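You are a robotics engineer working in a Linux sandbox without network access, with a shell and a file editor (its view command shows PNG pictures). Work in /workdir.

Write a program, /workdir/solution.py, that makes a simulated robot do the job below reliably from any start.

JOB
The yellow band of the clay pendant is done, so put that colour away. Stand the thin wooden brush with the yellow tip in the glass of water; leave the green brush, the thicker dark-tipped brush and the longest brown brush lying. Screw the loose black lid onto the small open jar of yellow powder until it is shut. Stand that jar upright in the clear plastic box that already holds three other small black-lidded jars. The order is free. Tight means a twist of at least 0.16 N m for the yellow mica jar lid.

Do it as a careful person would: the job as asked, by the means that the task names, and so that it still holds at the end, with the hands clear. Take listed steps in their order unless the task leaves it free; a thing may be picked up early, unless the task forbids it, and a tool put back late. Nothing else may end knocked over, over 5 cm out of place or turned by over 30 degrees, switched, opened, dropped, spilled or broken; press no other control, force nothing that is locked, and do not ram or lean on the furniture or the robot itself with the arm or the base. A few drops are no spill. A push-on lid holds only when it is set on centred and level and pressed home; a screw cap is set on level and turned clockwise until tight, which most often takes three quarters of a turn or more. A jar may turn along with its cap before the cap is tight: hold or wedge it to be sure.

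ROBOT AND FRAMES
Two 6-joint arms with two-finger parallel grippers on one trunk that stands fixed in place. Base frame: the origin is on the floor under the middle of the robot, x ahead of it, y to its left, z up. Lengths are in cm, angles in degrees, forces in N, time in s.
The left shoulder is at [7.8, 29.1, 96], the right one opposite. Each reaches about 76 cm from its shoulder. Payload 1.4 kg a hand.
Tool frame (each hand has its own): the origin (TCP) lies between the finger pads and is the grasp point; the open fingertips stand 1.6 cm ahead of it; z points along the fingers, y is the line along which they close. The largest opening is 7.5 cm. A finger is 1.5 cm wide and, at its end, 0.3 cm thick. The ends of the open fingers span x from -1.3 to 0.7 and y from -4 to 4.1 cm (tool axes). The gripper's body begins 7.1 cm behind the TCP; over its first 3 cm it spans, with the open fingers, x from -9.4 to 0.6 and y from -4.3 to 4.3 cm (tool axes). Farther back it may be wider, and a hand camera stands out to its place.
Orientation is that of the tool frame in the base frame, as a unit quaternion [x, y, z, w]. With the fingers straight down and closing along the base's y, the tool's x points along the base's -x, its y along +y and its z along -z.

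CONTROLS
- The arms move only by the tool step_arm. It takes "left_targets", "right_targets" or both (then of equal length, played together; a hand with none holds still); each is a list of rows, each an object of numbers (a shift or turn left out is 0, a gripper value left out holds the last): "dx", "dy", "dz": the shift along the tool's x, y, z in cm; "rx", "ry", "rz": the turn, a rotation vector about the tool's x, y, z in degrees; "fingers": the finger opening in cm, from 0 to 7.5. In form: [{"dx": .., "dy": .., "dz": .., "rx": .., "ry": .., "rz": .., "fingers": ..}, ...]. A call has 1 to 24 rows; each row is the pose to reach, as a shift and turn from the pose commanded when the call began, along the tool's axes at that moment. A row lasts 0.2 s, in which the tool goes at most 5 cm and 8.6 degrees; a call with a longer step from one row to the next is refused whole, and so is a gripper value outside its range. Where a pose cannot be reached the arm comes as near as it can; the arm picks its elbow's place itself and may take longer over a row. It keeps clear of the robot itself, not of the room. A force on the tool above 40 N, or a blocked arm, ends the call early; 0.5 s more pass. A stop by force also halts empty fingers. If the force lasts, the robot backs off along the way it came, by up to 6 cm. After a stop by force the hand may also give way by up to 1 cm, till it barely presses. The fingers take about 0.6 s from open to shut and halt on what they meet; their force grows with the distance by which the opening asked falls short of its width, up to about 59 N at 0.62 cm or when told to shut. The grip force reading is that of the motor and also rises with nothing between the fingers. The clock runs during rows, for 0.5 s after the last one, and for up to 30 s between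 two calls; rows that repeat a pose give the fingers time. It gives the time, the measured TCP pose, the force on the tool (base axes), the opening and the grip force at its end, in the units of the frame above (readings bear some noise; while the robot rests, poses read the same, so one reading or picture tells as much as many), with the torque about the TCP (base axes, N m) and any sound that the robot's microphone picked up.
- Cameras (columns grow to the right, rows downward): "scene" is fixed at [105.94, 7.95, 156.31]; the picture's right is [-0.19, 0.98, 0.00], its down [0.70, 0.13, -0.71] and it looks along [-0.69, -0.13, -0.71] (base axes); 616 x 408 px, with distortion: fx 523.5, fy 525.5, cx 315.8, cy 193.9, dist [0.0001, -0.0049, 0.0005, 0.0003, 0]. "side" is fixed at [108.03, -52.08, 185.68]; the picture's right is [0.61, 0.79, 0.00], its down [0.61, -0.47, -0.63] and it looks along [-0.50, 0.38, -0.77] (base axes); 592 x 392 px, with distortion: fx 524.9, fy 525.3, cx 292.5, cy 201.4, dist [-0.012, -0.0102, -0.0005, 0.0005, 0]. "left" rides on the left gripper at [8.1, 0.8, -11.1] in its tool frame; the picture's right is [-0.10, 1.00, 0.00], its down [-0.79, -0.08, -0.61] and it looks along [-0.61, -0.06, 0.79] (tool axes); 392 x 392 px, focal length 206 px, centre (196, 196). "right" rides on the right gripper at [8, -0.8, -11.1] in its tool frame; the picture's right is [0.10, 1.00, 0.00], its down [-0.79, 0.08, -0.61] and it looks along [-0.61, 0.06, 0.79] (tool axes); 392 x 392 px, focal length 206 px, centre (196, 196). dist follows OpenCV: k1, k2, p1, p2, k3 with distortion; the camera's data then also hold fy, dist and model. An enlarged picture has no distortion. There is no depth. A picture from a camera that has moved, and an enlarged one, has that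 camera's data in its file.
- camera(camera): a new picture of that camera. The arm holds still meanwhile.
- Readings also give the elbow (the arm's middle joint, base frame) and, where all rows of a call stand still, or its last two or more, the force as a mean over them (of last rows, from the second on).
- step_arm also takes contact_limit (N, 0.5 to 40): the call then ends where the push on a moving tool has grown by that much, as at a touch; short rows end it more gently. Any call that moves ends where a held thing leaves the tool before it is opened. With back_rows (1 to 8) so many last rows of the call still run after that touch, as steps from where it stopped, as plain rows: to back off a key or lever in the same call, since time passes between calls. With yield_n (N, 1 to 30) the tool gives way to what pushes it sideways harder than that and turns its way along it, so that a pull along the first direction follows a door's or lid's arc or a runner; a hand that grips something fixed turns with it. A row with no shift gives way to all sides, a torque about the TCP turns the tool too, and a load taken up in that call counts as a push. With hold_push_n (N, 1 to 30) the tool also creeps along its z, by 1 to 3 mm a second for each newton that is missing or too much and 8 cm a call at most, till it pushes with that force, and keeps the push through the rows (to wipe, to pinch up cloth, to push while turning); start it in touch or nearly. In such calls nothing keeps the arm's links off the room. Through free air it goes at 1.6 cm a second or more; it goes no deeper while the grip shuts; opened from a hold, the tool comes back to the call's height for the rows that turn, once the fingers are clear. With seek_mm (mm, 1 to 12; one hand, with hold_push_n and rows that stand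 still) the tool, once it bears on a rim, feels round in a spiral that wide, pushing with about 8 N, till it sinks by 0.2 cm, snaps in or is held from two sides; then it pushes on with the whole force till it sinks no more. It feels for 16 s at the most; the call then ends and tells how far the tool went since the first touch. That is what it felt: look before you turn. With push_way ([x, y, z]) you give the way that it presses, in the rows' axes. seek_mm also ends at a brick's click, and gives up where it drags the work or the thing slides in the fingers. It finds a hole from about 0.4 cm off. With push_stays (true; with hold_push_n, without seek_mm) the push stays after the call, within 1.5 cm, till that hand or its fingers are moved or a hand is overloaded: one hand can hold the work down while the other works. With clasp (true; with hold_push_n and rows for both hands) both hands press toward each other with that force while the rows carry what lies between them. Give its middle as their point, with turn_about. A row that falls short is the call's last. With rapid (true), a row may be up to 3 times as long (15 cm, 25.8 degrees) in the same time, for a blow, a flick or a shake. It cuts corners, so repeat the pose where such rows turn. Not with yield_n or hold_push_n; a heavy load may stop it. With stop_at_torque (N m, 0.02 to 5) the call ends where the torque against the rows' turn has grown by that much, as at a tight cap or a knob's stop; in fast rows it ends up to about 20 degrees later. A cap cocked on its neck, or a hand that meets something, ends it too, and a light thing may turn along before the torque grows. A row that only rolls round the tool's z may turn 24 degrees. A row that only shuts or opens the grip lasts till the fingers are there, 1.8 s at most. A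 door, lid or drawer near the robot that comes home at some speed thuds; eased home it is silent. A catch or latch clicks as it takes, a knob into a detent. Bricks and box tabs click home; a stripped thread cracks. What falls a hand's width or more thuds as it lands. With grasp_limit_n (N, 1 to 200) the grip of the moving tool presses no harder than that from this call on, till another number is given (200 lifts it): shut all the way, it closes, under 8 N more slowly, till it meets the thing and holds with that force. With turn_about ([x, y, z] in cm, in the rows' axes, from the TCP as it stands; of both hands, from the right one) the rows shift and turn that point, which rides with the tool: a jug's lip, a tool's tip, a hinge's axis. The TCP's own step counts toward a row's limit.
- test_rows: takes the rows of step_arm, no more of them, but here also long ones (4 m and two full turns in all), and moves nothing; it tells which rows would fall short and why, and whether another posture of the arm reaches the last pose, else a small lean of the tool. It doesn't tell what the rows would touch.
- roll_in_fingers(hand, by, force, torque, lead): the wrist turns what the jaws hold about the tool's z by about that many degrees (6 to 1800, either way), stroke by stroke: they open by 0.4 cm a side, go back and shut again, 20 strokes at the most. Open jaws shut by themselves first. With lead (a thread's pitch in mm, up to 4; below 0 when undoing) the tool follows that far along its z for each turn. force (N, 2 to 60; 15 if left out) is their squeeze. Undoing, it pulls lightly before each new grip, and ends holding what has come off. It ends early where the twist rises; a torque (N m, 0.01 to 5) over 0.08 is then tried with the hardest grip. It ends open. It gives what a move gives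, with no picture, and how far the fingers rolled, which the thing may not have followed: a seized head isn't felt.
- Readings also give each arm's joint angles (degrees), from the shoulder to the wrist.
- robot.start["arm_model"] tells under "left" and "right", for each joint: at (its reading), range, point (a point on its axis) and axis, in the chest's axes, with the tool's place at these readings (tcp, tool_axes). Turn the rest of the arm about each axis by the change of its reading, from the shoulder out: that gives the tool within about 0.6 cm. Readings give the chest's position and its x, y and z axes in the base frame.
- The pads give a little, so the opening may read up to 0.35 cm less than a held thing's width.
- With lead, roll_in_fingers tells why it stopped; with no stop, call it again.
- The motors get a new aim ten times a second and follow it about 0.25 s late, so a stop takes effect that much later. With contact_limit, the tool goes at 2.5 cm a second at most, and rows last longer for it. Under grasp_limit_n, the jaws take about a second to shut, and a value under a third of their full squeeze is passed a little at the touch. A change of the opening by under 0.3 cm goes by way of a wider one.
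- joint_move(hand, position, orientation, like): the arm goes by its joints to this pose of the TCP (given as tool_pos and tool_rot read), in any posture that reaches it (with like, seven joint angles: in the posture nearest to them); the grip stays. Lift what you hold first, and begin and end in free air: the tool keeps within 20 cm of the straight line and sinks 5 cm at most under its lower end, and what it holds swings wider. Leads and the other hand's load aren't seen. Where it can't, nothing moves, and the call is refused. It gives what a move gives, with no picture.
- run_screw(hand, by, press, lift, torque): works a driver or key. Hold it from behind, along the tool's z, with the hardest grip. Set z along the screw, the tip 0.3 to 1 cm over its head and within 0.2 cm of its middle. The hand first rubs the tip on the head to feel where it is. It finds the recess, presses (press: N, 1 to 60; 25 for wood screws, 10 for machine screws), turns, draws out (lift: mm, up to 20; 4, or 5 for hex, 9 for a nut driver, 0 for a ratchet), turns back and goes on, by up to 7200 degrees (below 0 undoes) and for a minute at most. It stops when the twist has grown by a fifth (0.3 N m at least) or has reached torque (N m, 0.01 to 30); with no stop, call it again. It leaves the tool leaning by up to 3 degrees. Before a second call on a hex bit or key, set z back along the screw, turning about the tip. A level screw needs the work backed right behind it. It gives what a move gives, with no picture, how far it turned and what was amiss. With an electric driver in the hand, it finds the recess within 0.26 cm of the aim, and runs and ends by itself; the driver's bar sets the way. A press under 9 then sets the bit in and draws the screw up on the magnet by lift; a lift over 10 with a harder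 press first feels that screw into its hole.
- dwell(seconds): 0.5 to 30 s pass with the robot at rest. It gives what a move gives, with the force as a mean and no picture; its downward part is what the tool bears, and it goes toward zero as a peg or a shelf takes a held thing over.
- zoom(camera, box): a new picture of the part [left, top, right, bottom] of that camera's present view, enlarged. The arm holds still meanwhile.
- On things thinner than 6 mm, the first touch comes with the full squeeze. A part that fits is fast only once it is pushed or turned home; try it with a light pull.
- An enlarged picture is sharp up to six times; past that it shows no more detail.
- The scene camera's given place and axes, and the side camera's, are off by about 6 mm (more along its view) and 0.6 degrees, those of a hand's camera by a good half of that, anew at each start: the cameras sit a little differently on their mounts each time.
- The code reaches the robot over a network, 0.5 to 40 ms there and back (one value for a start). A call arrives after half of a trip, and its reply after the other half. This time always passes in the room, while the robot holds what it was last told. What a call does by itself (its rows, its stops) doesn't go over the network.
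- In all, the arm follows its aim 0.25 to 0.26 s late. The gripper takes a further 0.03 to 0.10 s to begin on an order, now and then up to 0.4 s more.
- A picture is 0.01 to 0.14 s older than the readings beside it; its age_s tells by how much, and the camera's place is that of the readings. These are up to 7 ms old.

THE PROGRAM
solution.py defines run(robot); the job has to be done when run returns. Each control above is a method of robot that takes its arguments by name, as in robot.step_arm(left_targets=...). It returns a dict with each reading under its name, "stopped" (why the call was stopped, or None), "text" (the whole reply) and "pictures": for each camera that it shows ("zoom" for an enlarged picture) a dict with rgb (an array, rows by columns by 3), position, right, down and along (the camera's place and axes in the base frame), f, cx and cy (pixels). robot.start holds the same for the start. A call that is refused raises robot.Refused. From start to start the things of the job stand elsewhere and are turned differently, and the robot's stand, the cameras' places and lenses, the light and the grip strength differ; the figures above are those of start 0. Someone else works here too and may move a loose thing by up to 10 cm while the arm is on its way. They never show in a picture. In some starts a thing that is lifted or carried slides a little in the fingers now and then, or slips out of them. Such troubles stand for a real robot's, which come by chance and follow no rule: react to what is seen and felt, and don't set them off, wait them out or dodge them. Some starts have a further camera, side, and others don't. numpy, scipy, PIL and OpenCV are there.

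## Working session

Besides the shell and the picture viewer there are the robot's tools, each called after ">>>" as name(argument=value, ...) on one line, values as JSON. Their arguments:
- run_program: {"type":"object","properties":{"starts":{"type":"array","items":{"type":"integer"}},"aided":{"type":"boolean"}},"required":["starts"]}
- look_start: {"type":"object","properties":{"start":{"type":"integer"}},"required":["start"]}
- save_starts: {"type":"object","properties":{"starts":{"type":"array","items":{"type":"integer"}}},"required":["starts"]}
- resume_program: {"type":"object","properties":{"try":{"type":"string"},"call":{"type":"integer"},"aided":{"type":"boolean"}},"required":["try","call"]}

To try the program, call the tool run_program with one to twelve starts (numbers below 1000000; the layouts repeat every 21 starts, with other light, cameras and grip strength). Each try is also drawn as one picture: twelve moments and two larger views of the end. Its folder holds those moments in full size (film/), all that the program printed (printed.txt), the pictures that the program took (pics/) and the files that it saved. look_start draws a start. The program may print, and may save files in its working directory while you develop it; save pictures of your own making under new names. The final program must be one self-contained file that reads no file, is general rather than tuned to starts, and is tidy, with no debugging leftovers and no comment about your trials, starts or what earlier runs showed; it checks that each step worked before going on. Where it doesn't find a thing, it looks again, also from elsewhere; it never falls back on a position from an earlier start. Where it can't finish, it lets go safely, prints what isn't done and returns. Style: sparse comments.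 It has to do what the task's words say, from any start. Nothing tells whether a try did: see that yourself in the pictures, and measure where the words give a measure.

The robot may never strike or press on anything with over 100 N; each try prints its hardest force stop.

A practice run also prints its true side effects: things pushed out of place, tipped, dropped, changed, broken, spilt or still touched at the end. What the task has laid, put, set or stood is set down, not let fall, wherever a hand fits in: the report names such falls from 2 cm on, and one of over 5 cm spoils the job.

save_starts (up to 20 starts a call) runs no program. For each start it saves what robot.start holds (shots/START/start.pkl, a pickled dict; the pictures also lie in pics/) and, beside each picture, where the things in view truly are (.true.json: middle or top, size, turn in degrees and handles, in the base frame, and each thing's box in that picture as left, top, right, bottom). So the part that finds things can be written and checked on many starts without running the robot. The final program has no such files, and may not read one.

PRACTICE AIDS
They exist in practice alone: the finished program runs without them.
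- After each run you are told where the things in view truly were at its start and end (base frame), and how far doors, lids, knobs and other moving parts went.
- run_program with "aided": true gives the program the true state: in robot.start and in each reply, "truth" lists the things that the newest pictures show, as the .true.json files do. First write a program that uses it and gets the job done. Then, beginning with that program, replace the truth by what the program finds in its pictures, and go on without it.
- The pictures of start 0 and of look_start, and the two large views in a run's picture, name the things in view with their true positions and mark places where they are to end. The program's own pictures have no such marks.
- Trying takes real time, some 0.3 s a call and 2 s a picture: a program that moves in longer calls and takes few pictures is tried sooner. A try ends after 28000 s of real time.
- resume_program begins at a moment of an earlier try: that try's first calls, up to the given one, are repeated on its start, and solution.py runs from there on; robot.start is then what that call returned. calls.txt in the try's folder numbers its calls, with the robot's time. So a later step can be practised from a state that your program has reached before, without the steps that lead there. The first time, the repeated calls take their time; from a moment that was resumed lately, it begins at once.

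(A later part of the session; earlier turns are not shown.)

>>> run_program(starts=[3117,48213,90555,137402,250881,333337,412096,587341,640027,731958,866420,954113], aided=false)

```text
start 3117: the program ran to its end; ended at 349 s after 214 calls; force stops 0; side effects: none; picture: runs/032_start3117/film.png
truly, at the start (base frame, cm): round paint brush middle [36.2, 11.5, 80.4], turned 92.0 degrees; water cup top [39.5, -1.9, 80.7], turned -90.0 degrees; yellow mica jar middle [46.1, 10.5, 81.8], turned 161.0 degrees; clear pigment box top [63.9, -20.6, 80.1], turned -116.0 degrees; short paint brush middle [39.2, 9.5, 80.4], turned -79.0 degrees; thin paint brush middle [42.4, 11.7, 80.4], turned -69.0 degrees; brush water glass middle [39.5, -1.8, 83.9], turned -90.0 degrees; yellow mica jar lid middle [43.0, 4.0, 80.8], turned -90.0 degrees; order form middle [37.1, -28.2, 80.0], its own corners [[30.6, -14.0, 80.1], [29.6, -41.9, 80.0], [43.6, -42.4, 80.0], [44.6, -14.5, 80.0]], 100% lying open; paper scrap middle [43.7, 21.5, 80.3], its own corners [[37.3, 24.0, 80.7], [43.1, 14.7, 81.3], [50.2, 18.9, 80.8], [44.3, 28.4, 80.4]], 100% lying open; oval clay pendant middle [45.0, 22.3, 80.3], turned -60.0 degrees; silicone mat middle [48.5, 12.3, 80.1], turned -90.0 degrees; long paint brush middle [44.9, -5.8, 80.5], turned -7.0 degrees; clay scrap middle [49.0, -29.4, 84.6], turned 168.0 degrees; packing slip middle [47.4, -24.8, 80.0], its own corners [[42.7, -13.7, 80.0], [38.9, -33.3, 80.0], [52.1, -35.9, 80.0], [55.9, -16.3, 80.0]], 100% lying open; clear plastic bag middle [48.8, -29.3, 84.5]
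truly, at the end (base frame, cm): round paint brush middle [42.3, -4.0, 88.6], turned 142.0 degrees; water cup top [39.5, -1.9, 80.6], turned -90.0 degrees; yellow mica jar middle [67.2, -18.3, 81.8], turned -129.0 degrees; clear pigment box top [63.9, -20.6, 80.1], turned -116.0 degrees; order form middle [37.1, -28.2, 80.0], its own corners [[30.6, -14.0, 80.1], [29.6, -41.9, 80.0], [43.6, -42.4, 80.0], [44.6, -14.5, 80.0]], 100% lying open; clay scrap middle [49.0, -29.4, 84.6], turned 168.0 degrees; clear plastic bag middle [48.8, -29.3, 84.5]; clay scrap middle [48.8, -29.6, 83.9], turned -124.0 degrees; paper scrap middle [43.7, 21.5, 80.3], its own corners [[37.3, 24.0, 80.7], [43.1, 14.7, 81.3], [50.2, 18.9, 80.8], [44.3, 28.4, 80.4]], 100% lying open; oval clay pendant middle [45.0, 22.3, 80.3], turned -60.0 degrees; clay scrap middle [49.2, -29.3, 83.2], turned -170.0 degrees; clay scrap middle [48.7, -29.6, 82.4], turned -138.0 degrees; purple mica jar lid middle [50.3, 29.9, 83.0], turned 92.0 degrees; clay scrap middle [49.0, -29.5, 81.5], turned -164.0 degrees; packing slip middle [47.4, -24.8, 80.0], its own corners [[42.7, -13.7, 80.0], [38.9, -33.3, 80.0], [52.1, -35.9, 80.0], [55.9, -16.3, 80.0]], 100% lying open; purple mica jar middle [50.3, 29.9, 81.8], turned 92.0 degrees
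calls 214

start 48213: the program ran to its end; ended at 351 s after 227 calls; force stops 0; side effects: none; picture: runs/032_start48213/film.png
truly, at the start (base frame, cm): round paint brush middle [36.2, 11.5, 80.4], turned 92.0 degrees; water cup top [39.5, -1.9, 80.7], turned -90.0 degrees; yellow mica jar middle [46.1, 10.5, 81.8], turned 161.0 degrees; clear pigment box top [63.9, -20.6, 80.1], turned -116.0 degrees; brush water glass middle [39.5, -1.8, 83.9], turned -90.0 degrees; order form middle [37.1, -28.2, 80.0], its own corners [[30.6, -14.0, 80.1], [29.6, -41.9, 80.0], [43.6, -42.4, 80.0], [44.6, -14.5, 80.0]], 100% lying open; long paint brush middle [44.9, -5.8, 80.5], turned -7.0 degrees; packing slip middle [47.4, -24.8, 80.0], its own corners [[42.7, -13.7, 80.0], [38.9, -33.3, 80.0], [52.1, -35.9, 80.0], [55.9, -16.3, 80.0]], 100% lying open; clay scrap middle [49.0, -29.4, 84.6], turned 168.0 degrees; clear plastic bag middle [48.8, -29.3, 84.5]; clay scrap middle [48.8, -29.6, 83.9], turned -124.0 degrees; glitter pot lid middle [47.9, -2.1, 80.9], turned -70.0 degrees; clay scrap middle [49.2, -29.3, 83.2], turned -170.0 degrees; clay scrap middle [48.7, -29.6, 82.4], turned -138.0 degrees; glitter pot middle [47.9, -2.1, 80.6], turned -70.0 degrees; yellow mica jar lid middle [43.0, 4.0, 80.8], turned -90.0 degrees
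truly, at the end (base frame, cm): round paint brush middle [41.5, -4.7, 88.7], turned 128.0 degrees; water cup top [39.5, -1.9, 80.6], turned -90.0 degrees; yellow mica jar middle [66.1, -21.6, 81.8], turned -176.0 degrees; clear pigment box top [63.6, -20.8, 80.1], turned -116.0 degrees; order form middle [37.1, -28.2, 80.0], its own corners [[30.6, -14.0, 80.1], [29.6, -41.9, 80.0], [43.6, -42.4, 80.0], [44.6, -14.5, 80.0]], 100% lying open; clay scrap middle [49.0, -29.4, 84.6], turned 168.0 degrees; clear plastic bag middle [48.8, -29.3, 84.5]; clay scrap middle [48.8, -29.6, 83.9], turned -124.0 degrees; paper scrap middle [43.7, 21.5, 80.3], its own corners [[37.3, 24.0, 80.7], [43.1, 14.7, 81.3], [50.2, 18.9, 80.8], [44.3, 28.4, 80.4]], 100% lying open; clay scrap middle [49.2, -29.3, 83.2], turned -170.0 degrees; oval clay pendant middle [45.0, 22.3, 80.3], turned -60.0 degrees; clay scrap middle [48.7, -29.6, 82.4], turned -138.0 degrees; purple mica jar lid middle [50.3, 29.9, 83.0], turned 92.0 degrees; clay scrap middle [49.0, -29.5, 81.5], turned -164.0 degrees; packing slip middle [47.4, -24.8, 80.0], its own corners [[42.7, -13.7, 80.0], [38.9, -33.3, 80.0], [52.1, -35.9, 80.0], [55.9, -16.3, 80.0]], 100% lying open; clay scrap middle [48.9, -29.5, 80.7], turned -150.0 degrees
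calls 227

start 90555: the program ran to its end; ended at 350 s after 224 calls; force stops 0; side effects: none; picture: runs/032_start90555/film.png
truly, at the start (base frame, cm): round paint brush middle [36.2, 16.5, 80.4], turned 92.0 degrees; water cup top [39.5, 3.1, 80.7], turned -90.0 degrees; yellow mica jar middle [46.1, 15.5, 81.8], turned 161.0 degrees; clear pigment box top [63.9, -15.6, 80.1], turned -116.0 degrees; short paint brush middle [39.2, 14.5, 80.4], turned -79.0 degrees; brush water glass middle [39.5, 3.2, 83.9], turned -90.0 degrees; thin paint brush middle [42.4, 16.7, 80.4], turned -69.0 degrees; yellow mica jar lid middle [43.0, 9.0, 80.8], turned -90.0 degrees; paper scrap middle [43.7, 26.5, 80.3], its own corners [[37.3, 29.0, 80.7], [43.1, 19.7, 81.3], [50.2, 23.9, 80.8], [44.3, 33.4, 80.4]], 100% lying open; oval clay pendant middle [45.0, 27.3, 80.3], turned -60.0 degrees; silicone mat middle [48.5, 17.3, 80.1], turned -90.0 degrees; order form middle [37.1, -23.2, 80.0], its own corners [[30.6, -9.0, 80.1], [29.6, -36.9, 80.0], [43.6, -37.4, 80.0], [44.6, -9.5, 80.0]], 100% lying open; long paint brush middle [44.9, -0.8, 80.5], turned -7.0 degrees; needle tool middle [51.8, 18.8, 80.5], turned -32.0 degrees; glitter pot lid middle [47.9, 2.9, 80.9], turned -70.0 degrees; bead pot lid middle [52.2, 11.6, 81.2], turned 67.0 degrees
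truly, at the end (base frame, cm): round paint brush middle [41.7, 0.4, 88.7], turned 131.0 degrees; water cup top [39.5, 3.1, 80.6], turned -90.0 degrees; yellow mica jar middle [66.3, -12.6, 81.8], turned 94.0 degrees; clear pigment box top [63.9, -15.6, 80.1], turned -116.0 degrees; order form middle [37.1, -23.2, 80.0], its own corners [[30.6, -9.0, 80.1], [29.6, -36.9, 80.0], [43.6, -37.4, 80.0], [44.6, -9.5, 80.0]], 100% lying open; paper scrap middle [43.7, 26.5, 80.3], its own corners [[37.3, 29.0, 80.7], [43.1, 19.7, 81.3], [50.2, 23.9, 80.8], [44.3, 33.4, 80.4]], 100% lying open; clay scrap middle [49.0, -24.4, 84.6], turned 168.0 degrees; clear plastic bag middle [48.8, -24.3, 84.5]; clay scrap middle [48.8, -24.6, 83.9], turned -124.0 degrees; oval clay pendant middle [45.0, 27.3, 80.3], turned -60.0 degrees; paper wipe middle [41.8, -42.8, 80.6], its own corners [[36.2, -38.9, 80.9], [36.4, -46.9, 81.0], [47.3, -46.7, 81.1], [47.1, -38.4, 81.1]], 73% lying open; clay scrap middle [49.2, -24.3, 83.2], turned -170.0 degrees; short paint brush middle [39.2, 14.5, 80.4], turned -79.0 degrees; clay scrap middle [48.7, -24.6, 82.4], turned -138.0 degrees; thin paint brush middle [42.4, 16.7, 80.4], turned -69.0 degrees; purple mica jar lid middle [50.3, 34.9, 83.0], turned 92.0 degrees
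calls 224

start 137402: the program ran to its end; ended at 363 s after 237 calls; force stops 0; side effects: none; picture: runs/032_start137402/film.png
truly, at the start (base frame, cm): round paint brush middle [36.2, 11.5, 80.4], turned 92.0 degrees; water cup top [39.5, -1.9, 80.7], turned -90.0 degrees; yellow mica jar middle [46.1, 10.5, 81.8], turned 161.0 degrees; clear pigment box top [63.9, -20.6, 80.1], turned -116.0 degrees; brush water glass middle [39.5, -1.8, 83.9], turned -90.0 degrees; order form middle [37.1, -28.2, 80.0], its own corners [[30.6, -14.0, 80.1], [29.6, -41.9, 80.0], [43.6, -42.4, 80.0], [44.6, -14.5, 80.0]], 100% lying open; long paint brush middle [44.9, -5.8, 80.5], turned -7.0 degrees; packing slip middle [47.4, -24.8, 80.0], its own corners [[42.7, -13.7, 80.0], [38.9, -33.3, 80.0], [52.1, -35.9, 80.0], [55.9, -16.3, 80.0]], 100% lying open; clay scrap middle [49.0, -29.4, 84.6], turned 168.0 degrees; clear plastic bag middle [48.8, -29.3, 84.5]; clay scrap middle [48.8, -29.6, 83.9], turned -124.0 degrees; glitter pot lid middle [47.9, -2.1, 80.9], turned -70.0 degrees; clay scrap middle [49.2, -29.3, 83.2], turned -170.0 degrees; glitter pot middle [47.9, -2.1, 80.6], turned -70.0 degrees; clay scrap middle [48.7, -29.6, 82.4], turned -138.0 degrees; yellow mica jar lid middle [43.0, 4.0, 80.8], turned -90.0 degrees
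truly, at the end (base frame, cm): round paint brush middle [42.2, -4.1, 88.6], turned 141.0 degrees; water cup top [39.5, -1.9, 80.6], turned -90.0 degrees; yellow mica jar middle [66.6, -17.1, 81.8], turned 31.0 degrees; clear pigment box top [63.9, -20.6, 80.1], turned -116.0 degrees; order form middle [37.1, -28.2, 80.0], its own corners [[30.6, -14.0, 80.1], [29.6, -41.9, 80.0], [43.6, -42.4, 80.0], [44.6, -14.5, 80.0]], 100% lying open; clay scrap middle [49.0, -29.3, 84.6], turned 167.0 degrees; clear plastic bag middle [48.9, -29.3, 84.5]; clay scrap middle [48.9, -29.5, 83.9], turned -125.0 degrees; clay scrap middle [49.2, -29.2, 83.2], turned -171.0 degrees; paper scrap middle [43.7, 21.5, 80.3], its own corners [[37.3, 24.0, 80.7], [43.1, 14.7, 81.3], [50.2, 18.9, 80.8], [44.3, 28.4, 80.4]], 100% lying open; clay scrap middle [48.7, -29.5, 82.4], turned -139.0 degrees; oval clay pendant middle [45.0, 22.3, 80.3], turned -60.0 degrees; purple mica jar lid middle [50.3, 29.9, 83.0], turned 92.0 degrees; clay scrap middle [49.1, -29.5, 81.5], turned -165.0 degrees; packing slip middle [47.4, -24.8, 80.0], its own corners [[42.7, -13.7, 80.0], [38.9, -33.3, 80.0], [52.1, -35.9, 80.0], [55.9, -16.3, 80.0]], 100% lying open; clay scrap middle [48.9, -29.4, 80.7], turned -151.0 degrees
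calls 237

start 250881: the program ran to its end; ended at 377 s after 241 calls; force stops 0; side effects: none; picture: runs/032_start250881/film.png
truly, at the start (base frame, cm): round paint brush middle [36.2, 11.5, 80.4], turned 92.0 degrees; water cup top [39.5, -1.9, 80.7], turned -90.0 degrees; yellow mica jar middle [46.1, 10.5, 81.8], turned 161.0 degrees; clear pigment box top [63.9, -20.6, 80.1], turned -116.0 degrees; short paint brush middle [39.2, 9.5, 80.4], turned -79.0 degrees; brush water glass middle [39.5, -1.8, 83.9], turned -90.0 degrees; thin paint brush middle [42.4, 11.7, 80.4], turned -69.0 degrees; yellow mica jar lid middle [43.0, 4.0, 80.8], turned -90.0 degrees; order form middle [37.1, -28.2, 80.0], its own corners [[30.6, -14.0, 80.1], [29.6, -41.9, 80.0], [43.6, -42.4, 80.0], [44.6, -14.5, 80.0]], 100% lying open; paper scrap middle [43.7, 21.5, 80.3], its own corners [[37.3, 24.0, 80.7], [43.1, 14.7, 81.3], [50.2, 18.9, 80.8], [44.3, 28.4, 80.4]], 100% lying open; oval clay pendant middle [45.0, 22.3, 80.3], turned -60.0 degrees; long paint brush middle [44.9, -5.8, 80.5], turned -7.0 degrees; silicone mat middle [48.5, 12.3, 80.1], turned -90.0 degrees; packing slip middle [47.4, -24.8, 80.0], its own corners [[42.7, -13.7, 80.0], [38.9, -33.3, 80.0], [52.1, -35.9, 80.0], [55.9, -16.3, 80.0]], 100% lying open; clay scrap middle [49.0, -29.4, 84.6], turned 168.0 degrees; needle tool middle [51.8, 13.8, 80.5], turned -32.0 degrees
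truly, at the end (base frame, cm): round paint brush middle [41.9, -4.4, 88.7], turned 129.0 degrees; water cup top [39.5, -1.9, 80.6], turned -90.0 degrees; yellow mica jar middle [66.1, -18.4, 81.8], turned -124.0 degrees; clear pigment box top [63.9, -20.6, 80.1], turned -116.0 degrees; order form middle [37.1, -28.2, 80.0], its own corners [[30.6, -14.0, 80.1], [29.6, -41.9, 80.0], [43.6, -42.4, 80.0], [44.6, -14.5, 80.0]], 100% lying open; clay scrap middle [49.0, -29.4, 84.6], turned 168.0 degrees; clear plastic bag middle [48.8, -29.3, 84.5]; clay scrap middle [48.8, -29.6, 83.9], turned -124.0 degrees; paper scrap middle [43.7, 21.5, 80.3], its own corners [[37.3, 24.0, 80.7], [43.1, 14.7, 81.3], [50.2, 18.9, 80.8], [44.3, 28.4, 80.4]], 100% lying open; oval clay pendant middle [45.0, 22.3, 80.3], turned -60.0 degrees; clay scrap middle [49.2, -29.3, 83.2], turned -170.0 degrees; clay scrap middle [48.7, -29.6, 82.4], turned -138.0 degrees; purple mica jar lid middle [50.3, 29.9, 83.0], turned 92.0 degrees; clay scrap middle [49.0, -29.5, 81.5], turned -164.0 degrees; packing slip middle [47.4, -24.8, 80.0], its own corners [[42.7, -13.7, 80.0], [38.9, -33.3, 80.0], [52.1, -35.9, 80.0], [55.9, -16.3, 80.0]], 100% lying open; clay scrap middle [48.9, -29.5, 80.7], turned -150.0 degrees
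calls 241

start 333337: the program ran to its end; ended at 350 s after 215 calls; force stops 0; side effects: none; picture: runs/032_start333337/film.png
truly, at the start (base frame, cm): round paint brush middle [31.2, 11.5, 80.4], turned 92.0 degrees; water cup top [34.5, -1.9, 80.7], turned -90.0 degrees; yellow mica jar middle [41.1, 10.5, 81.8], turned 161.0 degrees; clear pigment box top [58.9, -20.6, 80.1], turned -116.0 degrees; brush water glass middle [34.5, -1.8, 83.9], turned -90.0 degrees; short paint brush middle [34.2, 9.5, 80.4], turned -79.0 degrees; yellow mica jar lid middle [38.0, 4.0, 80.8], turned -90.0 degrees; long paint brush middle [39.9, -5.8, 80.5], turned -7.0 degrees; thin paint brush middle [37.4, 11.7, 80.4], turned -69.0 degrees; glitter pot lid middle [42.9, -2.1, 80.9], turned -70.0 degrees; glitter pot middle [42.9, -2.1, 80.6], turned -70.0 degrees; order form middle [32.1, -28.2, 80.0], its own corners [[25.6, -14.0, 80.1], [24.6, -41.9, 80.0], [38.6, -42.4, 80.0], [39.6, -14.5, 80.0]], 100% lying open; packing slip middle [42.4, -24.8, 80.0], its own corners [[37.7, -13.7, 80.0], [33.9, -33.3, 80.0], [47.1, -35.9, 80.0], [50.9, -16.3, 80.0]], 100% lying open; clay scrap middle [44.0, -29.4, 84.6], turned 168.0 degrees; clear plastic bag middle [43.8, -29.3, 84.5]; clay scrap middle [43.8, -29.6, 83.9], turned -124.0 degrees
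truly, at the end (base frame, cm): round paint brush middle [36.8, -4.4, 88.7], turned 128.0 degrees; water cup top [34.5, -1.9, 80.6], turned -90.0 degrees; yellow mica jar middle [62.4, -17.9, 81.8], turned 48.0 degrees; clear pigment box top [58.9, -20.6, 80.1], turned -116.0 degrees; order form middle [32.1, -28.2, 80.0], its own corners [[25.6, -14.0, 80.1], [24.6, -41.9, 80.0], [38.6, -42.4, 80.0], [39.6, -14.5, 80.0]], 100% lying open; clay scrap middle [44.0, -29.4, 84.6], turned 168.0 degrees; clear plastic bag middle [43.8, -29.3, 84.5]; clay scrap middle [43.8, -29.6, 83.9], turned -124.0 degrees; clay scrap middle [44.2, -29.3, 83.2], turned -170.0 degrees; clay scrap middle [43.7, -29.6, 82.4], turned -138.0 degrees; purple mica jar lid middle [45.3, 29.9, 83.0], turned 92.0 degrees; paper scrap middle [38.7, 21.5, 80.3], its own corners [[32.3, 24.0, 80.7], [38.1, 14.7, 81.3], [45.2, 18.9, 80.8], [39.3, 28.4, 80.4]], 100% lying open; oval clay pendant middle [40.0, 22.3, 80.3], turned -60.0 degrees; clay scrap middle [44.0, -29.5, 81.5], turned -164.0 degrees; clay scrap middle [43.9, -29.5, 80.7], turned -150.0 degrees; purple mica jar middle [45.3, 29.9, 81.8], turned 92.0 degrees
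calls 215

start 412096: the program ran to its end; ended at 327 s after 209 calls; force stops 0; side effects: none; picture: runs/032_start412096/film.png
truly, at the start (base frame, cm): round paint brush middle [36.2, 11.5, 80.4], turned 92.0 degrees; water cup top [39.5, -1.9, 80.7], turned -90.0 degrees; yellow mica jar middle [46.1, 10.5, 81.8], turned 161.0 degrees; clear pigment box top [63.9, -20.6, 80.1], turned -116.0 degrees; brush water glass middle [39.5, -1.8, 83.9], turned -90.0 degrees; short paint brush middle [39.2, 9.5, 80.4], turned -79.0 degrees; thin paint brush middle [42.4, 11.7, 80.4], turned -69.0 degrees; paper scrap middle [43.7, 21.5, 80.3], its own corners [[37.3, 24.0, 80.7], [43.1, 14.7, 81.3], [50.2, 18.9, 80.8], [44.3, 28.4, 80.4]], 100% lying open; long paint brush middle [44.9, -5.8, 80.5], turned -7.0 degrees; oval clay pendant middle [45.0, 22.3, 80.3], turned -60.0 degrees; order form middle [37.1, -28.2, 80.0], its own corners [[30.6, -14.0, 80.1], [29.6, -41.9, 80.0], [43.6, -42.4, 80.0], [44.6, -14.5, 80.0]], 100% lying open; yellow mica jar lid middle [43.0, 4.0, 80.8], turned -90.0 degrees; glitter pot lid middle [47.9, -2.1, 80.9], turned -70.0 degrees; silicone mat middle [48.5, 12.3, 80.1], turned -90.0 degrees; glitter pot middle [47.9, -2.1, 80.6], turned -70.0 degrees; packing slip middle [47.4, -24.8, 80.0], its own corners [[42.7, -13.7, 80.0], [38.9, -33.3, 80.0], [52.1, -35.9, 80.0], [55.9, -16.3, 80.0]], 100% lying open
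truly, at the end (base frame, cm): round paint brush middle [42.2, -4.1, 88.6], turned 141.0 degrees; water cup top [39.5, -1.9, 80.6], turned -90.0 degrees; yellow mica jar middle [67.2, -19.8, 81.8], turned -7.0 degrees; clear pigment box top [63.9, -20.6, 80.1], turned -116.0 degrees; order form middle [37.1, -28.2, 80.0], its own corners [[30.6, -14.0, 80.1], [29.6, -41.9, 80.0], [43.6, -42.4, 80.0], [44.6, -14.5, 80.0]], 100% lying open; clay scrap middle [49.0, -29.4, 84.6], turned 168.0 degrees; clear plastic bag middle [48.8, -29.3, 84.5]; clay scrap middle [48.8, -29.6, 83.9], turned -124.0 degrees; paper scrap middle [43.7, 21.5, 80.3], its own corners [[37.3, 24.0, 80.7], [43.1, 14.7, 81.3], [50.2, 18.9, 80.8], [44.3, 28.4, 80.4]], 100% lying open; clay scrap middle [49.2, -29.3, 83.2], turned -170.0 degrees; oval clay pendant middle [45.0, 22.3, 80.3], turned -60.0 degrees; clay scrap middle [48.7, -29.6, 82.4], turned -138.0 degrees; purple mica jar lid middle [50.3, 29.9, 83.0], turned 92.0 degrees; clay scrap middle [49.0, -29.5, 81.5], turned -164.0 degrees; packing slip middle [47.4, -24.8, 80.0], its own corners [[42.7, -13.7, 80.0], [38.9, -33.3, 80.0], [52.1, -35.9, 80.0], [55.9, -16.3, 80.0]], 100% lying open; clay scrap middle [48.9, -29.5, 80.7], turned -150.0 degrees
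calls 209

start 587341: the program ran to its end; ended at 345 s after 229 calls; force stops 0; side effects: none; picture: runs/032_start587341/film.png
truly, at the start (base frame, cm): round paint brush middle [36.2, 11.5, 80.4], turned 92.0 degrees; water cup top [39.5, -1.9, 80.7], turned -90.0 degrees; yellow mica jar middle [46.1, 10.5, 81.8], turned 161.0 degrees; clear pigment box top [63.9, -20.6, 80.1], turned -116.0 degrees; short paint brush middle [39.2, 9.5, 80.4], turned -79.0 degrees; brush water glass middle [39.5, -1.8, 83.9], turned -90.0 degrees; thin paint brush middle [42.4, 11.7, 80.4], turned -69.0 degrees; paper scrap middle [43.7, 21.5, 80.3], its own corners [[37.3, 24.0, 80.7], [43.1, 14.7, 81.3], [50.2, 18.9, 80.8], [44.3, 28.4, 80.4]], 100% lying open; order form middle [37.1, -28.2, 80.0], its own corners [[30.6, -14.0, 80.1], [29.6, -41.9, 80.0], [43.6, -42.4, 80.0], [44.6, -14.5, 80.0]], 100% lying open; oval clay pendant middle [45.0, 22.3, 80.3], turned -60.0 degrees; yellow mica jar lid middle [43.0, 4.0, 80.8], turned -90.0 degrees; long paint brush middle [44.9, -5.8, 80.5], turned -7.0 degrees; silicone mat middle [48.5, 12.3, 80.1], turned -90.0 degrees; packing slip middle [47.4, -24.8, 80.0], its own corners [[42.7, -13.7, 80.0], [38.9, -33.3, 80.0], [52.1, -35.9, 80.0], [55.9, -16.3, 80.0]], 100% lying open; clay scrap middle [49.0, -29.4, 84.6], turned 168.0 degrees; needle tool middle [51.8, 13.8, 80.5], turned -32.0 degrees
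truly, at the end (base frame, cm): round paint brush middle [39.8, -5.4, 88.7], turned 98.0 degrees; water cup top [39.5, -1.9, 80.6], turned -90.0 degrees; yellow mica jar middle [66.5, -19.1, 81.8], turned -143.0 degrees; clear pigment box top [63.9, -20.6, 80.1], turned -116.0 degrees; order form middle [37.1, -28.2, 80.0], its own corners [[30.6, -14.0, 80.1], [29.6, -41.9, 80.0], [43.6, -42.4, 80.0], [44.6, -14.5, 80.0]], 100% lying open; clay scrap middle [49.0, -29.4, 84.6], turned 168.0 degrees; clear plastic bag middle [48.8, -29.3, 84.5]; clay scrap middle [48.8, -29.6, 83.9], turned -124.0 degrees; paper scrap middle [43.7, 21.5, 80.3], its own corners [[37.3, 24.0, 80.7], [43.1, 14.7, 81.3], [50.2, 18.9, 80.8], [44.3, 28.4, 80.4]], 100% lying open; clay scrap middle [49.2, -29.3, 83.2], turned -170.0 degrees; clay scrap middle [48.7, -29.6, 82.4], turned -138.0 degrees; oval clay pendant middle [45.0, 22.3, 80.3], turned -60.0 degrees; purple mica jar lid middle [50.3, 29.9, 83.0], turned 92.0 degrees; clay scrap middle [49.0, -29.5, 81.5], turned -164.0 degrees; packing slip middle [47.4, -24.8, 80.0], its own corners [[42.7, -13.7, 80.0], [38.9, -33.3, 80.0], [52.1, -35.9, 80.0], [55.9, -16.3, 80.0]], 100% lying open; clay scrap middle [48.9, -29.5, 80.7], turned -150.0 degrees
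calls 229

start 640027: the program ran to its end; ended at 392 s after 258 calls; force stops 0; side effects: none; picture: runs/032_start640027/film.png
truly, at the start (base frame, cm): round paint brush middle [31.2, 11.5, 80.4], turned 92.0 degrees; water cup top [34.5, -1.9, 80.7], turned -90.0 degrees; yellow mica jar middle [41.1, 10.5, 81.8], turned 161.0 degrees; clear pigment box top [58.9, -20.6, 80.1], turned -116.0 degrees; short paint brush middle [34.2, 9.5, 80.4], turned -79.0 degrees; thin paint brush middle [37.4, 11.7, 80.4], turned -69.0 degrees; brush water glass middle [34.5, -1.8, 83.9], turned -90.0 degrees; yellow mica jar lid middle [38.0, 4.0, 80.8], turned -90.0 degrees; paper scrap middle [38.7, 21.5, 80.3], its own corners [[32.3, 24.0, 80.7], [38.1, 14.7, 81.3], [45.2, 18.9, 80.8], [39.3, 28.4, 80.4]], 100% lying open; silicone mat middle [43.5, 12.3, 80.1], turned -90.0 degrees; oval clay pendant middle [40.0, 22.3, 80.3], turned -60.0 degrees; needle tool middle [46.8, 13.8, 80.5], turned -32.0 degrees; bead pot lid middle [47.2, 6.6, 81.2], turned 67.0 degrees; long paint brush middle [39.9, -5.8, 80.5], turned -7.0 degrees; bead pot middle [47.2, 6.6, 80.7], turned 67.0 degrees; glitter pot lid middle [42.9, -2.1, 80.9], turned -70.0 degrees
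truly, at the end (base frame, cm): round paint brush middle [36.6, -4.6, 88.7], turned 128.0 degrees; water cup top [34.5, -1.9, 80.6], turned -90.0 degrees; yellow mica jar middle [61.8, -18.7, 81.8], turned -178.0 degrees; clear pigment box top [58.9, -20.6, 80.1], turned -116.0 degrees; order form middle [32.1, -28.2, 80.0], its own corners [[25.6, -14.0, 80.1], [24.6, -41.9, 80.0], [38.6, -42.4, 80.0], [39.6, -14.5, 80.0]], 100% lying open; clay scrap middle [44.0, -29.4, 84.6], turned 168.0 degrees; clear plastic bag middle [43.8, -29.3, 84.5]; clay scrap middle [43.8, -29.6, 83.9], turned -124.0 degrees; clay scrap middle [44.2, -29.3, 83.2], turned -170.0 degrees; clay scrap middle [43.7, -29.6, 82.4], turned -138.0 degrees; purple mica jar lid middle [45.3, 29.9, 83.0], turned 92.0 degrees; paper scrap middle [38.7, 21.5, 80.3], its own corners [[32.3, 24.0, 80.7], [38.1, 14.7, 81.3], [45.2, 18.9, 80.8], [39.3, 28.4, 80.4]], 100% lying open; oval clay pendant middle [40.0, 22.3, 80.3], turned -60.0 degrees; clay scrap middle [44.0, -29.5, 81.5], turned -164.0 degrees; clay scrap middle [43.9, -29.5, 80.7], turned -150.0 degrees; purple mica jar middle [45.3, 29.9, 81.8], turned 92.0 degrees
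calls 258

start 731958: the program ran to its end; ended at 344 s after 209 calls; force stops 0; side effects: none; picture: runs/032_start731958/film.png
truly, at the start (base frame, cm): round paint brush middle [36.2, 16.5, 80.4], turned 92.0 degrees; water cup top [39.5, 3.1, 80.7], turned -90.0 degrees; yellow mica jar middle [46.1, 15.5, 81.8], turned 161.0 degrees; clear pigment box top [63.9, -15.6, 80.1], turned -116.0 degrees; short paint brush middle [39.2, 14.5, 80.4], turned -79.0 degrees; thin paint brush middle [42.4, 16.7, 80.4], turned -69.0 degrees; brush water glass middle [39.5, 3.2, 83.9], turned -90.0 degrees; yellow mica jar lid middle [43.0, 9.0, 80.8], turned -90.0 degrees; paper scrap middle [43.7, 26.5, 80.3], its own corners [[37.3, 29.0, 80.7], [43.1, 19.7, 81.3], [50.2, 23.9, 80.8], [44.3, 33.4, 80.4]], 100% lying open; order form middle [37.1, -23.2, 80.0], its own corners [[30.6, -9.0, 80.1], [29.6, -36.9, 80.0], [43.6, -37.4, 80.0], [44.6, -9.5, 80.0]], 100% lying open; oval clay pendant middle [45.0, 27.3, 80.3], turned -60.0 degrees; silicone mat middle [48.5, 17.3, 80.1], turned -90.0 degrees; long paint brush middle [44.9, -0.8, 80.5], turned -7.0 degrees; needle tool middle [51.8, 18.8, 80.5], turned -32.0 degrees; bead pot lid middle [52.2, 11.6, 81.2], turned 67.0 degrees; packing slip middle [47.4, -19.8, 80.0], its own corners [[42.7, -8.7, 80.0], [38.9, -28.3, 80.0], [52.1, -30.9, 80.0], [55.9, -11.3, 80.0]], 100% lying open
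truly, at the end (base frame, cm): round paint brush middle [42.3, 1.0, 88.6], turned 141.0 degrees; water cup top [39.5, 3.1, 80.6], turned -90.0 degrees; yellow mica jar middle [67.2, -13.4, 81.8], turned -14.0 degrees; clear pigment box top [63.9, -15.6, 80.1], turned -116.0 degrees; order form middle [37.1, -23.2, 80.0], its own corners [[30.6, -9.0, 80.1], [29.6, -36.9, 80.0], [43.6, -37.4, 80.0], [44.6, -9.5, 80.0]], 100% lying open; paper scrap middle [43.7, 26.5, 80.3], its own corners [[37.3, 29.0, 80.7], [43.1, 19.7, 81.3], [50.2, 23.9, 80.8], [44.3, 33.4, 80.4]], 100% lying open; clay scrap middle [49.0, -24.4, 84.6], turned 168.0 degrees; clear plastic bag middle [48.8, -24.3, 84.5]; clay scrap middle [48.8, -24.6, 83.9], turned -124.0 degrees; oval clay pendant middle [45.0, 27.3, 80.3], turned -60.0 degrees; paper wipe middle [41.8, -42.8, 80.6], its own corners [[36.2, -38.9, 80.9], [36.4, -46.9, 81.0], [47.3, -46.7, 81.1], [47.1, -38.4, 81.1]], 73% lying open; short paint brush middle [39.2, 14.5, 80.4], turned -79.0 degrees; clay scrap middle [49.2, -24.3, 83.2], turned -170.0 degrees; clay scrap middle [48.7, -24.6, 82.4], turned -138.0 degrees; thin paint brush middle [42.4, 16.7, 80.4], turned -69.0 degrees; purple mica jar lid middle [50.3, 34.9, 83.0], turned 92.0 degrees
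calls 209

start 866420: the program ran to its end; ended at 347 s after 223 calls; force stops 0; side effects: none; picture: runs/032_start866420/film.png
truly, at the start (base frame, cm): round paint brush middle [36.2, 11.5, 80.4], turned 92.0 degrees; water cup top [39.5, -1.9, 80.7], turned -90.0 degrees; yellow mica jar middle [46.1, 10.5, 81.8], turned 161.0 degrees; clear pigment box top [63.9, -20.6, 80.1], turned -116.0 degrees; short paint brush middle [39.2, 9.5, 80.4], turned -79.0 degrees; brush water glass middle [39.5, -1.8, 83.9], turned -90.0 degrees; thin paint brush middle [42.4, 11.7, 80.4], turned -69.0 degrees; yellow mica jar lid middle [43.0, 4.0, 80.8], turned -90.0 degrees; paper scrap middle [43.7, 21.5, 80.3], its own corners [[37.3, 24.0, 80.7], [43.1, 14.7, 81.3], [50.2, 18.9, 80.8], [44.3, 28.4, 80.4]], 100% lying open; oval clay pendant middle [45.0, 22.3, 80.3], turned -60.0 degrees; silicone mat middle [48.5, 12.3, 80.1], turned -90.0 degrees; long paint brush middle [44.9, -5.8, 80.5], turned -7.0 degrees; needle tool middle [51.8, 13.8, 80.5], turned -32.0 degrees; order form middle [37.1, -28.2, 80.0], its own corners [[30.6, -14.0, 80.1], [29.6, -41.9, 80.0], [43.6, -42.4, 80.0], [44.6, -14.5, 80.0]], 100% lying open; bead pot lid middle [52.2, 6.6, 81.2], turned 67.0 degrees; glitter pot lid middle [47.9, -2.1, 80.9], turned -70.0 degrees
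truly, at the end (base frame, cm): round paint brush middle [42.2, -4.1, 88.6], turned 141.0 degrees; water cup top [39.5, -1.9, 80.6], turned -90.0 degrees; yellow mica jar middle [67.2, -19.3, 81.8], turned 1.0 degrees; clear pigment box top [63.9, -20.6, 80.1], turned -116.0 degrees; order form middle [37.1, -28.2, 80.0], its own corners [[30.6, -14.0, 80.1], [29.6, -41.9, 80.0], [43.6, -42.4, 80.0], [44.6, -14.5, 80.0]], 100% lying open; clay scrap middle [49.0, -29.4, 84.6], turned 168.0 degrees; clear plastic bag middle [48.8, -29.3, 84.5]; clay scrap middle [48.8, -29.6, 83.9], turned -124.0 degrees; paper scrap middle [43.7, 21.5, 80.3], its own corners [[37.3, 24.0, 80.7], [43.1, 14.7, 81.3], [50.2, 18.9, 80.8], [44.3, 28.4, 80.4]], 100% lying open; oval clay pendant middle [45.0, 22.3, 80.3], turned -60.0 degrees; clay scrap middle [49.2, -29.3, 83.2], turned -170.0 degrees; clay scrap middle [48.7, -29.6, 82.4], turned -138.0 degrees; purple mica jar lid middle [50.3, 29.9, 83.0], turned 92.0 degrees; clay scrap middle [49.0, -29.5, 81.5], turned -164.0 degrees; packing slip middle [47.4, -24.8, 80.0], its own corners [[42.7, -13.7, 80.0], [38.9, -33.3, 80.0], [52.1, -35.9, 80.0], [55.9, -16.3, 80.0]], 100% lying open; clay scrap middle [48.9, -29.5, 80.7], turned -150.0 degrees
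calls 223

start 954113: the program ran to its end; ended at 370 s after 224 calls; force stops 0; side effects: none; picture: runs/032_start954113/film.png
truly, at the start (base frame, cm): round paint brush middle [36.2, 11.5, 80.4], turned 92.0 degrees; water cup top [39.5, -1.9, 80.7], turned -90.0 degrees; yellow mica jar middle [46.1, 10.5, 81.8], turned 161.0 degrees; clear pigment box top [63.9, -20.6, 80.1], turned -116.0 degrees; brush water glass middle [39.5, -1.8, 83.9], turned -90.0 degrees; short paint brush middle [39.2, 9.5, 80.4], turned -79.0 degrees; thin paint brush middle [42.4, 11.7, 80.4], turned -69.0 degrees; yellow mica jar lid middle [43.0, 4.0, 80.8], turned -90.0 degrees; paper scrap middle [43.7, 21.5, 80.3], its own corners [[37.3, 24.0, 80.7], [43.1, 14.7, 81.3], [50.2, 18.9, 80.8], [44.3, 28.4, 80.4]], 100% lying open; long paint brush middle [44.9, -5.8, 80.5], turned -7.0 degrees; oval clay pendant middle [45.0, 22.3, 80.3], turned -60.0 degrees; order form middle [37.1, -28.2, 80.0], its own corners [[30.6, -14.0, 80.1], [29.6, -41.9, 80.0], [43.6, -42.4, 80.0], [44.6, -14.5, 80.0]], 100% lying open; silicone mat middle [48.5, 12.3, 80.1], turned -90.0 degrees; glitter pot lid middle [47.9, -2.1, 80.9], turned -70.0 degrees; glitter pot middle [47.9, -2.1, 80.6], turned -70.0 degrees; needle tool middle [51.8, 13.8, 80.5], turned -32.0 degrees
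truly, at the end (base frame, cm): round paint brush middle [42.3, -4.0, 88.6], turned 142.0 degrees; water cup top [39.5, -1.9, 80.6], turned -90.0 degrees; yellow mica jar middle [67.3, -18.6, 81.8], turned -167.0 degrees; clear pigment box top [63.9, -20.6, 80.1], turned -116.0 degrees; order form middle [37.1, -28.2, 80.0], its own corners [[30.6, -14.0, 80.1], [29.6, -41.9, 80.0], [43.6, -42.4, 80.0], [44.6, -14.5, 80.0]], 100% lying open; clay scrap middle [49.0, -29.4, 84.6], turned 168.0 degrees; clear plastic bag middle [48.8, -29.3, 84.5]; clay scrap middle [48.8, -29.6, 83.9], turned -124.0 degrees; paper scrap middle [43.7, 21.5, 80.3], its own corners [[37.3, 24.0, 80.7], [43.1, 14.7, 81.3], [50.2, 18.9, 80.8], [44.3, 28.4, 80.4]], 100% lying open; clay scrap middle [49.2, -29.3, 83.2], turned -170.0 degrees; oval clay pendant middle [45.0, 22.3, 80.3], turned -60.0 degrees; clay scrap middle [48.7, -29.6, 82.4], turned -138.0 degrees; purple mica jar lid middle [50.3, 29.9, 83.0], turned 92.0 degrees; clay scrap middle [49.0, -29.5, 81.5], turned -164.0 degrees; packing slip middle [47.4, -24.8, 80.0], its own corners [[42.7, -13.7, 80.0], [38.9, -33.3, 80.0], [52.1, -35.9, 80.0], [55.9, -16.3, 80.0]], 100% lying open; clay scrap middle [48.9, -29.5, 80.7], turned -150.0 degrees
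calls 224
```

```bash
cd /workdir && ls && ls tries 2>/dev/null | tail -30
```

```text
aid.py
an3.py
an4.py
an5.py
an6.py
an7.py
an8.py
an9.py
base.py
build.py
cal.py
devwrap.py
dlog.py
ds.py
ds2.py
e1.py
e2.py
e3.py
e4.py
e5.py
e6.py
exp1.py
exp2.py
exp3.py
exp4.py
mont.py
off.py
pics
rc.py
runs
sfm.py
shots
sm.py
solution.py
src
start0
sv.py
t1.py
t10.py
t11.py
t12.py
t13.py
t14.py
t15.py
t16.py
t17.py
t18.py
t19.py
t2.py
t20.py
t21.py
t22.py
t23.py
t24.py
t25.py
t26.py
t27.py
t28.py
t29.py
t3.py
t30.py
t4.py
t5.py
t6.py
t7.py
t8.py
t9.py
t_cal.py
tmp
tr.py
```

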